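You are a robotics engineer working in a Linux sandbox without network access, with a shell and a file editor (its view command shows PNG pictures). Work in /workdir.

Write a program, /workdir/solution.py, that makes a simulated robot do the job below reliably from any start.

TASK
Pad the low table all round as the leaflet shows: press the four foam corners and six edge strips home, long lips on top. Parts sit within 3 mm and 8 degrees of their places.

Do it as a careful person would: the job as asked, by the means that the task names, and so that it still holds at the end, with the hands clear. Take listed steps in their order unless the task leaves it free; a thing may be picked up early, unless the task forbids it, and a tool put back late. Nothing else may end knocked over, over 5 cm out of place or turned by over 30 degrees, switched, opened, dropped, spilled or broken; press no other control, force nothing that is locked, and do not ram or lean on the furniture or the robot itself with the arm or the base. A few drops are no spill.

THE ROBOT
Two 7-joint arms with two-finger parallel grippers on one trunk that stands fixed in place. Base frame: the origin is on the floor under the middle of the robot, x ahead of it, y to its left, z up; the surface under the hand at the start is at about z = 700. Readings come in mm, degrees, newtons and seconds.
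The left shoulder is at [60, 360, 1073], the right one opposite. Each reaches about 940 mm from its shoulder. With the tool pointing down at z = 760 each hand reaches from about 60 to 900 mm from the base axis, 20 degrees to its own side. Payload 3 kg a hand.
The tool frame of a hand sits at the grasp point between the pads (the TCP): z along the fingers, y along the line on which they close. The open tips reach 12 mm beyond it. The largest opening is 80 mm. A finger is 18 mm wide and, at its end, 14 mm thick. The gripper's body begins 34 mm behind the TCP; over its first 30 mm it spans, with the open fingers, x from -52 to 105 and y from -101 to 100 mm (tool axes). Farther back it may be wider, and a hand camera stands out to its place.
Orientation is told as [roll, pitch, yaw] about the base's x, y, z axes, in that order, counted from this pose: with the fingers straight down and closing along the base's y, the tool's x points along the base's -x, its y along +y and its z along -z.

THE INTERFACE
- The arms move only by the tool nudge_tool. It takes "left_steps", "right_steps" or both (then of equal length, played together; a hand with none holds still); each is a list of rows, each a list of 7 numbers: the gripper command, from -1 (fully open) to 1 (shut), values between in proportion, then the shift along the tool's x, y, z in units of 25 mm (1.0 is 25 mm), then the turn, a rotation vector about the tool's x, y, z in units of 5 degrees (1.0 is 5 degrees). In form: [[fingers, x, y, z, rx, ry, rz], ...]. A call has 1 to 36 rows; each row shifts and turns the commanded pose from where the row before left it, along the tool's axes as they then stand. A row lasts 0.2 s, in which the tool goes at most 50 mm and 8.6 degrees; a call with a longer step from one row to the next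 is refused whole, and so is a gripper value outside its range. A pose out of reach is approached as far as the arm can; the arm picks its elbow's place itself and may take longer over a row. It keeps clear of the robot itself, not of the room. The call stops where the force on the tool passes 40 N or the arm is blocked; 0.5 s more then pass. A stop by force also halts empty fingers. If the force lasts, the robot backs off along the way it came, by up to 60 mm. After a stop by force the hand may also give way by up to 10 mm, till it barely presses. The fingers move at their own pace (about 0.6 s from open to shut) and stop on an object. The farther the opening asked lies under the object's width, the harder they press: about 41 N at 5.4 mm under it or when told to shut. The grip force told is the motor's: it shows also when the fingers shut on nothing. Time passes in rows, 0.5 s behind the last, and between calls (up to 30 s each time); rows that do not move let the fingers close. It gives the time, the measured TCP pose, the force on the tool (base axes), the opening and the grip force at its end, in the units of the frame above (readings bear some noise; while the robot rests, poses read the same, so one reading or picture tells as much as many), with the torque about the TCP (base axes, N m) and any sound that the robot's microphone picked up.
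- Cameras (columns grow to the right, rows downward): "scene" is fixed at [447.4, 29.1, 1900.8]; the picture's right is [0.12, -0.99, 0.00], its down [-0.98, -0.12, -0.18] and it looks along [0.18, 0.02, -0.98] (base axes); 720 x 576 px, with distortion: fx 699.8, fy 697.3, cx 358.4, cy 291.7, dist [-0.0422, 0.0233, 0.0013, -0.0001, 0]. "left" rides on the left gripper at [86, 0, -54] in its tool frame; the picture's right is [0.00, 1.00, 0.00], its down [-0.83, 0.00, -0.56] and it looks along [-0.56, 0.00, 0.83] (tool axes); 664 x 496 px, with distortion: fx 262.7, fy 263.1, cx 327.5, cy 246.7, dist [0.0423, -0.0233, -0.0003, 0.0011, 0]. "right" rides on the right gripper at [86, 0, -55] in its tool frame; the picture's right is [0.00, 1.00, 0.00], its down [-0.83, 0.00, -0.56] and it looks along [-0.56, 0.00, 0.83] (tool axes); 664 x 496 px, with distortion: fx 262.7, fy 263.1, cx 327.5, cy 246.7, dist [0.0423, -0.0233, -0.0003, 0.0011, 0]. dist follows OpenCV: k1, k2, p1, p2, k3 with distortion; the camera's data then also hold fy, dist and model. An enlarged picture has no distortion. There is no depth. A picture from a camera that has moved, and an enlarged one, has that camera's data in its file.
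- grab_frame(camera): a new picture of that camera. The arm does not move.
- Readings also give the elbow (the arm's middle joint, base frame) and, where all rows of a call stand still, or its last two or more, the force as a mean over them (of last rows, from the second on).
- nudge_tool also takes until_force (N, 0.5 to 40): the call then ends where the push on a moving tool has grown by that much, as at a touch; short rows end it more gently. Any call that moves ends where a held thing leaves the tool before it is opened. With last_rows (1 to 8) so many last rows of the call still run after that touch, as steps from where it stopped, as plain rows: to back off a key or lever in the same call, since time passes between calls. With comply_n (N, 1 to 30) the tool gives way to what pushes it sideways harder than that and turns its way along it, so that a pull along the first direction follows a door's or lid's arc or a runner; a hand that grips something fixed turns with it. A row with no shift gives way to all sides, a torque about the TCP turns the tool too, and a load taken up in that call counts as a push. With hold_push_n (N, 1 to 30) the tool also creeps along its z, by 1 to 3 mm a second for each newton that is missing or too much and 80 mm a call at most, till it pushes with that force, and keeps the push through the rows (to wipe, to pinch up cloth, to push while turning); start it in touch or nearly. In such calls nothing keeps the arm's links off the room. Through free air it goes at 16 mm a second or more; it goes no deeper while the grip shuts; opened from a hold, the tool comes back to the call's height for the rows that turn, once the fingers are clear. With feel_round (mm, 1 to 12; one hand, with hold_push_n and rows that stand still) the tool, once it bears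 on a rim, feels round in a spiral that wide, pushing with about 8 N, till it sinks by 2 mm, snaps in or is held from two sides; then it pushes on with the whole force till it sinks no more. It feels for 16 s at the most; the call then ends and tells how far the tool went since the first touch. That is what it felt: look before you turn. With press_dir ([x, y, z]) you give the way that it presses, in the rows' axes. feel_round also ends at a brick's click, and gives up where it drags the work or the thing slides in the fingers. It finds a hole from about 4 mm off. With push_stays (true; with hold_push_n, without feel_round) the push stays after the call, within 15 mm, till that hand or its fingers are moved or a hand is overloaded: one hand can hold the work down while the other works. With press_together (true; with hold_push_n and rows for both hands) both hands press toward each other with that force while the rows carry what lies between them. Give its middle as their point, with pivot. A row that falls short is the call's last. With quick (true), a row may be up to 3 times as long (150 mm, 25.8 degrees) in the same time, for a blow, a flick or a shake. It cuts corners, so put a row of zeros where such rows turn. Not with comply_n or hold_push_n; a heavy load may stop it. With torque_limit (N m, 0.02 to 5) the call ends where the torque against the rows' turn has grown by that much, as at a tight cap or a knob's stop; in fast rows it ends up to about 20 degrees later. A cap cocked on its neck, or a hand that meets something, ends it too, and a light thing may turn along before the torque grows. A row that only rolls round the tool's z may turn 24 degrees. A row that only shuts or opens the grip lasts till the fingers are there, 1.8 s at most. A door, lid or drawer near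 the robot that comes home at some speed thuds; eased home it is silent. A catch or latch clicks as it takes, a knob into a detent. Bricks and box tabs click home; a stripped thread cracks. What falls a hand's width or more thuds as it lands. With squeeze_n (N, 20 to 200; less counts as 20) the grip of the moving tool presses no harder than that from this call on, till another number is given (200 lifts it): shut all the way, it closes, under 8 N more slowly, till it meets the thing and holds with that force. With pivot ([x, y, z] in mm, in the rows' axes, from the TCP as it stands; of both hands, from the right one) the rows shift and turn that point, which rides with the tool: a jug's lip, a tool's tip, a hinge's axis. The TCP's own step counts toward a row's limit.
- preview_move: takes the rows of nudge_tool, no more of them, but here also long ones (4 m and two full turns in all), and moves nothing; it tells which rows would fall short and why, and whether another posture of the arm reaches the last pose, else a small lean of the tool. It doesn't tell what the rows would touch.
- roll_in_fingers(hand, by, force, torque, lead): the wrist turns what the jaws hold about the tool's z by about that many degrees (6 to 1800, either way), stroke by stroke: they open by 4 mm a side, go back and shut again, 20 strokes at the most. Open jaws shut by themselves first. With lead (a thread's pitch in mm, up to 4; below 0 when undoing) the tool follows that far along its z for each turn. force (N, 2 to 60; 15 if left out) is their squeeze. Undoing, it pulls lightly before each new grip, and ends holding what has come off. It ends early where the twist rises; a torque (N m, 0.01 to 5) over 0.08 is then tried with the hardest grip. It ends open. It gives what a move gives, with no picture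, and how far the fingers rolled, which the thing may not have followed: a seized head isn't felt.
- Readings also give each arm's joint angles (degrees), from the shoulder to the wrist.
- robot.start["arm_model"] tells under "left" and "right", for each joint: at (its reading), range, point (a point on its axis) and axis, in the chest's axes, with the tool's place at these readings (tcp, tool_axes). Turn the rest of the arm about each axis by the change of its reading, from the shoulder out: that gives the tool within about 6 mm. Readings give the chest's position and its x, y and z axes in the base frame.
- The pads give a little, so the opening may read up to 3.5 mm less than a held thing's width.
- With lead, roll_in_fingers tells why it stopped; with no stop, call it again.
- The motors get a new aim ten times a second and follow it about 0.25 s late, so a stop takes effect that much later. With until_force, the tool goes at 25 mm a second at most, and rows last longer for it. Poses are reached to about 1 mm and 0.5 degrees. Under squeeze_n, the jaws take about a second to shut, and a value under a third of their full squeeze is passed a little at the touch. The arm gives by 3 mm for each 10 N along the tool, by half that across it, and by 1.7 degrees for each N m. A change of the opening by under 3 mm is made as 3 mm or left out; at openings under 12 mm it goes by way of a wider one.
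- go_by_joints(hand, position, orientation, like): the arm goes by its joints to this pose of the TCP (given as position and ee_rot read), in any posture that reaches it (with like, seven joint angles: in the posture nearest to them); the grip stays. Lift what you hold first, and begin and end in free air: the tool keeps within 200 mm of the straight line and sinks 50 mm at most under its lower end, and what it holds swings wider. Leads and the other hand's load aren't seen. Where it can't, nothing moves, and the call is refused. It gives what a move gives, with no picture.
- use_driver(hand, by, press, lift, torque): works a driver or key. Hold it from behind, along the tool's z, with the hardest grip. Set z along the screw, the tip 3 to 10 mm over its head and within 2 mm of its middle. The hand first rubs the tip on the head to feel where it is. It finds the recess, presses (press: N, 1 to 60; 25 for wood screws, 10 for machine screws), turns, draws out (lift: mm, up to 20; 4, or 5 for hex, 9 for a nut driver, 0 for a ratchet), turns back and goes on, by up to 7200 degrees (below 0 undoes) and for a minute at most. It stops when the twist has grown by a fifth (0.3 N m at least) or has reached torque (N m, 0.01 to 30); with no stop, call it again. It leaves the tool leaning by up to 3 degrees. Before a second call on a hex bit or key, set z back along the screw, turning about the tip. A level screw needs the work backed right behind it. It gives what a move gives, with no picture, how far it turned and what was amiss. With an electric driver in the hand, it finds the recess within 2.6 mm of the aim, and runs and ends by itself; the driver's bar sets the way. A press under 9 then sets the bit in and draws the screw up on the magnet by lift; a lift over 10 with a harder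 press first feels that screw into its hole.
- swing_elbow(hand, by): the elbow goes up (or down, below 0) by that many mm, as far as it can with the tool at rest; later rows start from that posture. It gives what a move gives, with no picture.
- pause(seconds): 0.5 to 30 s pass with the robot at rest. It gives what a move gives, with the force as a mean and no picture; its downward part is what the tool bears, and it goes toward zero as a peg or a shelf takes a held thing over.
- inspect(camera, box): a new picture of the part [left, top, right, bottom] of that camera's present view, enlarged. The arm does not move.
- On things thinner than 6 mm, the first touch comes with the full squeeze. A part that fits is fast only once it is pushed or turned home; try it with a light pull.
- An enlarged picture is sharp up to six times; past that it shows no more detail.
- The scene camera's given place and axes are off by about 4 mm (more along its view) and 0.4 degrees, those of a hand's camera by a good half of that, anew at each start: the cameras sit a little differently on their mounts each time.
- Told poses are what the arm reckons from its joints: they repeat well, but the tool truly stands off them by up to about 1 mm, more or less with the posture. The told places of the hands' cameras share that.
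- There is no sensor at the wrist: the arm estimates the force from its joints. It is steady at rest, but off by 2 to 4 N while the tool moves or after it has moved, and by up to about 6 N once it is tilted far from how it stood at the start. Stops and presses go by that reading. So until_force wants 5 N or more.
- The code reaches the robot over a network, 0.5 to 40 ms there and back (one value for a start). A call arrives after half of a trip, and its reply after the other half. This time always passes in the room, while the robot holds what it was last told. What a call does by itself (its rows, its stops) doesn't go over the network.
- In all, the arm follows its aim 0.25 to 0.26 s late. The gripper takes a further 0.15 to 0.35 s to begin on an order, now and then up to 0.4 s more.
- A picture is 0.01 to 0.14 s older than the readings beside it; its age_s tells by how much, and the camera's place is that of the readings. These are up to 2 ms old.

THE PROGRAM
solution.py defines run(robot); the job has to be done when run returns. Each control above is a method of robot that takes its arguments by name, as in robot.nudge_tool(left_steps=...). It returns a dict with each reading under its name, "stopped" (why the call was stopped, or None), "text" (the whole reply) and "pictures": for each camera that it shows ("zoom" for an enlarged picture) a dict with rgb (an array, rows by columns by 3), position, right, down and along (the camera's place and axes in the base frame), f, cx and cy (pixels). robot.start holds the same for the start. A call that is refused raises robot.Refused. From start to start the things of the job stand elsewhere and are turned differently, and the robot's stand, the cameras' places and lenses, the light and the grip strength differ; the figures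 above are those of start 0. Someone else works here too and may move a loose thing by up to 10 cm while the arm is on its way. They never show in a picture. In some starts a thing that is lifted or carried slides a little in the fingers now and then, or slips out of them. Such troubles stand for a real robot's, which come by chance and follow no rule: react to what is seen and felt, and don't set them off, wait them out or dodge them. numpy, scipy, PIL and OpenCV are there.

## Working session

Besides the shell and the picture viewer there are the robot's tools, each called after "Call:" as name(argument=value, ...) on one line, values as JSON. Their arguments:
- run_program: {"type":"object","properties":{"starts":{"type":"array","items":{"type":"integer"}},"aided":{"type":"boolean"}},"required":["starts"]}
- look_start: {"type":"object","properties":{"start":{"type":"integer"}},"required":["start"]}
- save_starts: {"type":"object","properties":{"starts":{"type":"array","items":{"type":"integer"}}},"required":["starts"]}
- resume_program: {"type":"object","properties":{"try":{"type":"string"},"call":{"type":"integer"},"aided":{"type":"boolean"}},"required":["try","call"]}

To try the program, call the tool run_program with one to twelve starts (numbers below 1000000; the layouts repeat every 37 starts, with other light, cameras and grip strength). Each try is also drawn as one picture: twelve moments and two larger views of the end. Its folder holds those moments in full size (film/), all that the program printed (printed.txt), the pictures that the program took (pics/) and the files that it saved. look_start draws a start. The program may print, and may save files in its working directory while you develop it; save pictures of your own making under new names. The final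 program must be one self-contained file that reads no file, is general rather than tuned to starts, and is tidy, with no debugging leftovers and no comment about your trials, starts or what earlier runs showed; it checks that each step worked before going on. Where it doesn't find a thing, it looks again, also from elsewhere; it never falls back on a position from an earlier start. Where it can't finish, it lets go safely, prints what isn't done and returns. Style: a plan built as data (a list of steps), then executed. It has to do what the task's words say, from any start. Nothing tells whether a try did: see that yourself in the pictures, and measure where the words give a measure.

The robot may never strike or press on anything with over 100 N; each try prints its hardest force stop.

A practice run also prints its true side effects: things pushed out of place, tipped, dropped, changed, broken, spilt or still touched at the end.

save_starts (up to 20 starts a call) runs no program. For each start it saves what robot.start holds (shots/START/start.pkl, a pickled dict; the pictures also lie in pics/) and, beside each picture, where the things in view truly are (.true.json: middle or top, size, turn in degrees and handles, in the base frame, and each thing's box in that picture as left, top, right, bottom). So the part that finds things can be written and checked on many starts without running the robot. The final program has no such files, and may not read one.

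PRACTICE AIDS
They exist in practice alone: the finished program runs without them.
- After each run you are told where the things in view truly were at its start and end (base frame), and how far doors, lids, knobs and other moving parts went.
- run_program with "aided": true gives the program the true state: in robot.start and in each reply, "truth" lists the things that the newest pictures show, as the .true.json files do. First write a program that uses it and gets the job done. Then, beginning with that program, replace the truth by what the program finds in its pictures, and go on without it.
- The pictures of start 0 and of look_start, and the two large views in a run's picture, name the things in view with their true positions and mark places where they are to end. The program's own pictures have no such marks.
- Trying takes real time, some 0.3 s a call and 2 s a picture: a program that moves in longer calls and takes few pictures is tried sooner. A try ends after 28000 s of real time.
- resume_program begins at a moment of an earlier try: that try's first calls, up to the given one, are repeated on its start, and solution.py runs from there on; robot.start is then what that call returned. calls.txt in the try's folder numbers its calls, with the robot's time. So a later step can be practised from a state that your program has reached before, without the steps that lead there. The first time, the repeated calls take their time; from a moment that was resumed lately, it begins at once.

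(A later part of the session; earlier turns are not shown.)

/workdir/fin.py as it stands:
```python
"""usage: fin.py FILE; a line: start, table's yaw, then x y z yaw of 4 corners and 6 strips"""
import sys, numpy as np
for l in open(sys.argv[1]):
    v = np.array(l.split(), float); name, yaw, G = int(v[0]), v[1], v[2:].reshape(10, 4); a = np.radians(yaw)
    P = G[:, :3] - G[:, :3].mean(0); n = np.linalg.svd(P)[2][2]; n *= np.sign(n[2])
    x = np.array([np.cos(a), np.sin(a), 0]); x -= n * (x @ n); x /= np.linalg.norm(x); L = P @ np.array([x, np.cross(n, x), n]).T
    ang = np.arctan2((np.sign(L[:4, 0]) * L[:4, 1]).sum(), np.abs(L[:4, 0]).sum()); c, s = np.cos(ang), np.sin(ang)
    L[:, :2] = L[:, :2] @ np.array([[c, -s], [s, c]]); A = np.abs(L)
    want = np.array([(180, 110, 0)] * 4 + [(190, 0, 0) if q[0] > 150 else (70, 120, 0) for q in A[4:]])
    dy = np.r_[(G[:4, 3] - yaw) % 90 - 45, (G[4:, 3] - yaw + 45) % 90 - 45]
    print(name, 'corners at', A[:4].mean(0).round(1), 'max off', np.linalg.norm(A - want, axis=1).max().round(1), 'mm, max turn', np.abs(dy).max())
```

```bash
cd /workdir; cat > e063.txt <<'EOF'
704 8 745 202 856 142 774 -15 861 53 417 -63 842 -38 388 155 837 -127 769 95 859 97 666 -39 855 8 635 197 850 -172 527 -58 848 8 496 179 843 -172 393 45 839 -83
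708 -90 772 257 855 135 556 -106 855 -45 775 -104 855 45 553 255 855 -135 784 6 855 90 665 -114 855 0 662 265 855 -180 545 4 855 -90 783 147 855 90 544 145 855 -90
712 -173 428 133 855 -128 455 -85 855 -38 813 -40 855 52 785 178 855 142 809 70 855 97 705 -63 855 7 675 174 855 -173 565 -81 855 7 535 156 855 -173 432 23 855 -83
716 -166 344 107 837 -121 745 -21 857 59 396 -106 837 -31 694 192 857 149 729 88 858 104 641 -56 851 14 585 176 851 -166 505 -90 843 14 448 142 843 -166 360 -2 837 -76
720 -172 797 198 857 143 441 146 837 -127 474 -71 837 -37 829 -19 857 53 823 91 858 98 723 -44 851 8 688 192 851 -172 448 36 837 -82 548 171 843 -172 583 -65 843 8
724 155 452 175 837 -160 360 -25 837 -70 687 -175 857 20 778 24 857 110 397 79 837 -115 583 -138 851 -25 683 79 851 155 455 -79 843 -25 555 138 843 155 741 -80 858 65
728 127 593 121 855 172 633 -299 855 -8 809 -168 855 82 418 -10 855 -98 667 39 855 127 475 -104 855 -53 500 63 855 -143 727 -241 855 37 751 -74 855 127 560 -217 855 -53
732 -92 725 311 855 133 493 -42 855 -47 712 -49 855 43 506 319 855 -137 726 60 855 88 602 -55 855 -2 731 201 855 88 492 209 855 -92 615 325 855 178 487 68 855 -92
736 175 459 56 855 -140 439 -163 855 -50 798 -196 855 40 818 22 855 130 818 -88 855 85 688 -196 855 -5 440 -53 855 -95 548 -183 855 -5 710 42 855 175 570 55 855 175
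739 -89 820 257 855 136 606 -106 855 -44 825 -103 855 46 601 254 855 -134 595 3 855 -89 716 -114 855 1 711 265 855 -179 593 144 855 -89 832 148 855 91 833 7 855 91
EOF
python3 fin.py e063.txt | sed 's/corners at.*max off/max off/'; cmp solution.py final_063.py && cmp solution.py runs/063_start704/solution.py && echo same; python3 - <<'EOF'
import cv2, glob, numpy as np
ims=[]
for d in sorted(glob.glob('runs/063_start*')):
    im=cv2.imread(sorted(glob.glob(d+'/film/11_*'))[0]); b,g,r=[im[...,k].astype(float) for k in range(3)]
    m=((g-b)>0.3*g+8)&(r>g)&(g>45); m=cv2.morphologyEx(m.astype('u1'),cv2.MORPH_OPEN,np.ones((9,9)))
    n,l,s,c=cv2.connectedComponentsWithStats(m); k=1+s[1:,4].argmax(); x,y=c[k].astype(int); h=im.shape[0]//3
    im=cv2.copyMakeBorder(im,h,h,h,h,0)[y:y+2*h,x:x+2*h]; im=cv2.resize(im,(340,340),interpolation=cv2.INTER_CUBIC); im=np.clip(im*(190/np.percentile(im,97)),0,255).astype('u1')
    cv2.putText(im,d[-3:],(5,25),0,.8,(255,255,255),2); ims.append(im)
cv2.imwrite('o1.png',np.vstack([np.hstack(ims[k:k+5]) for k in (0,5)]))
EOF
```

```text
704 max off 1.0 mm, max turn 1.0
708 max off 0.8 mm, max turn 0.0
712 max off 1.1 mm, max turn 0.0
716 max off 1.2 mm, max turn 0.0
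720 max off 1.6 mm, max turn 0.0
724 max off 1.0 mm, max turn 0.0
728 max off 1.1 mm, max turn 0.0
732 max off 1.2 mm, max turn 0.0
736 max off 0.8 mm, max turn 0.0
739 max off 1.2 mm, max turn 0.0
same
```

View /workdir/o1.png

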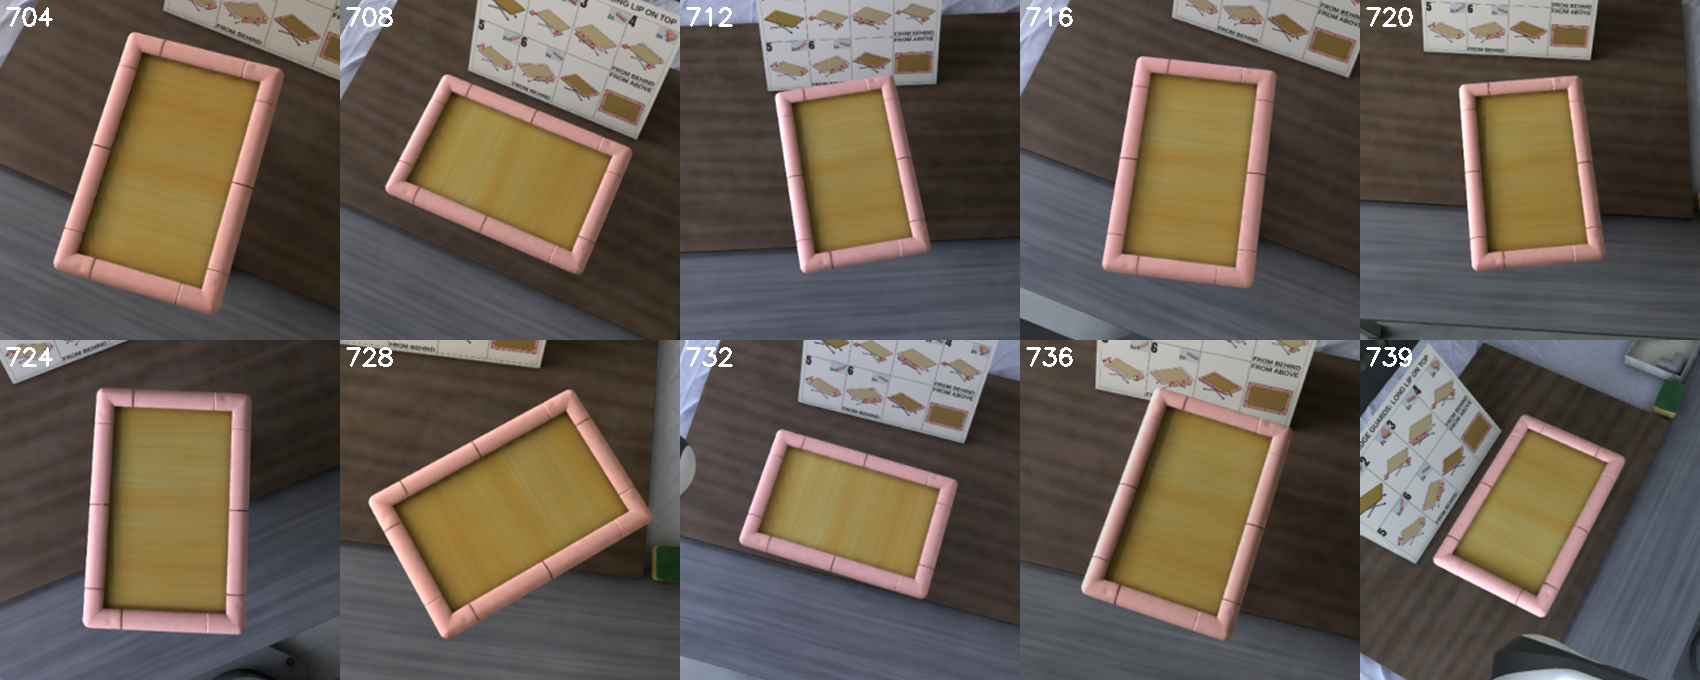

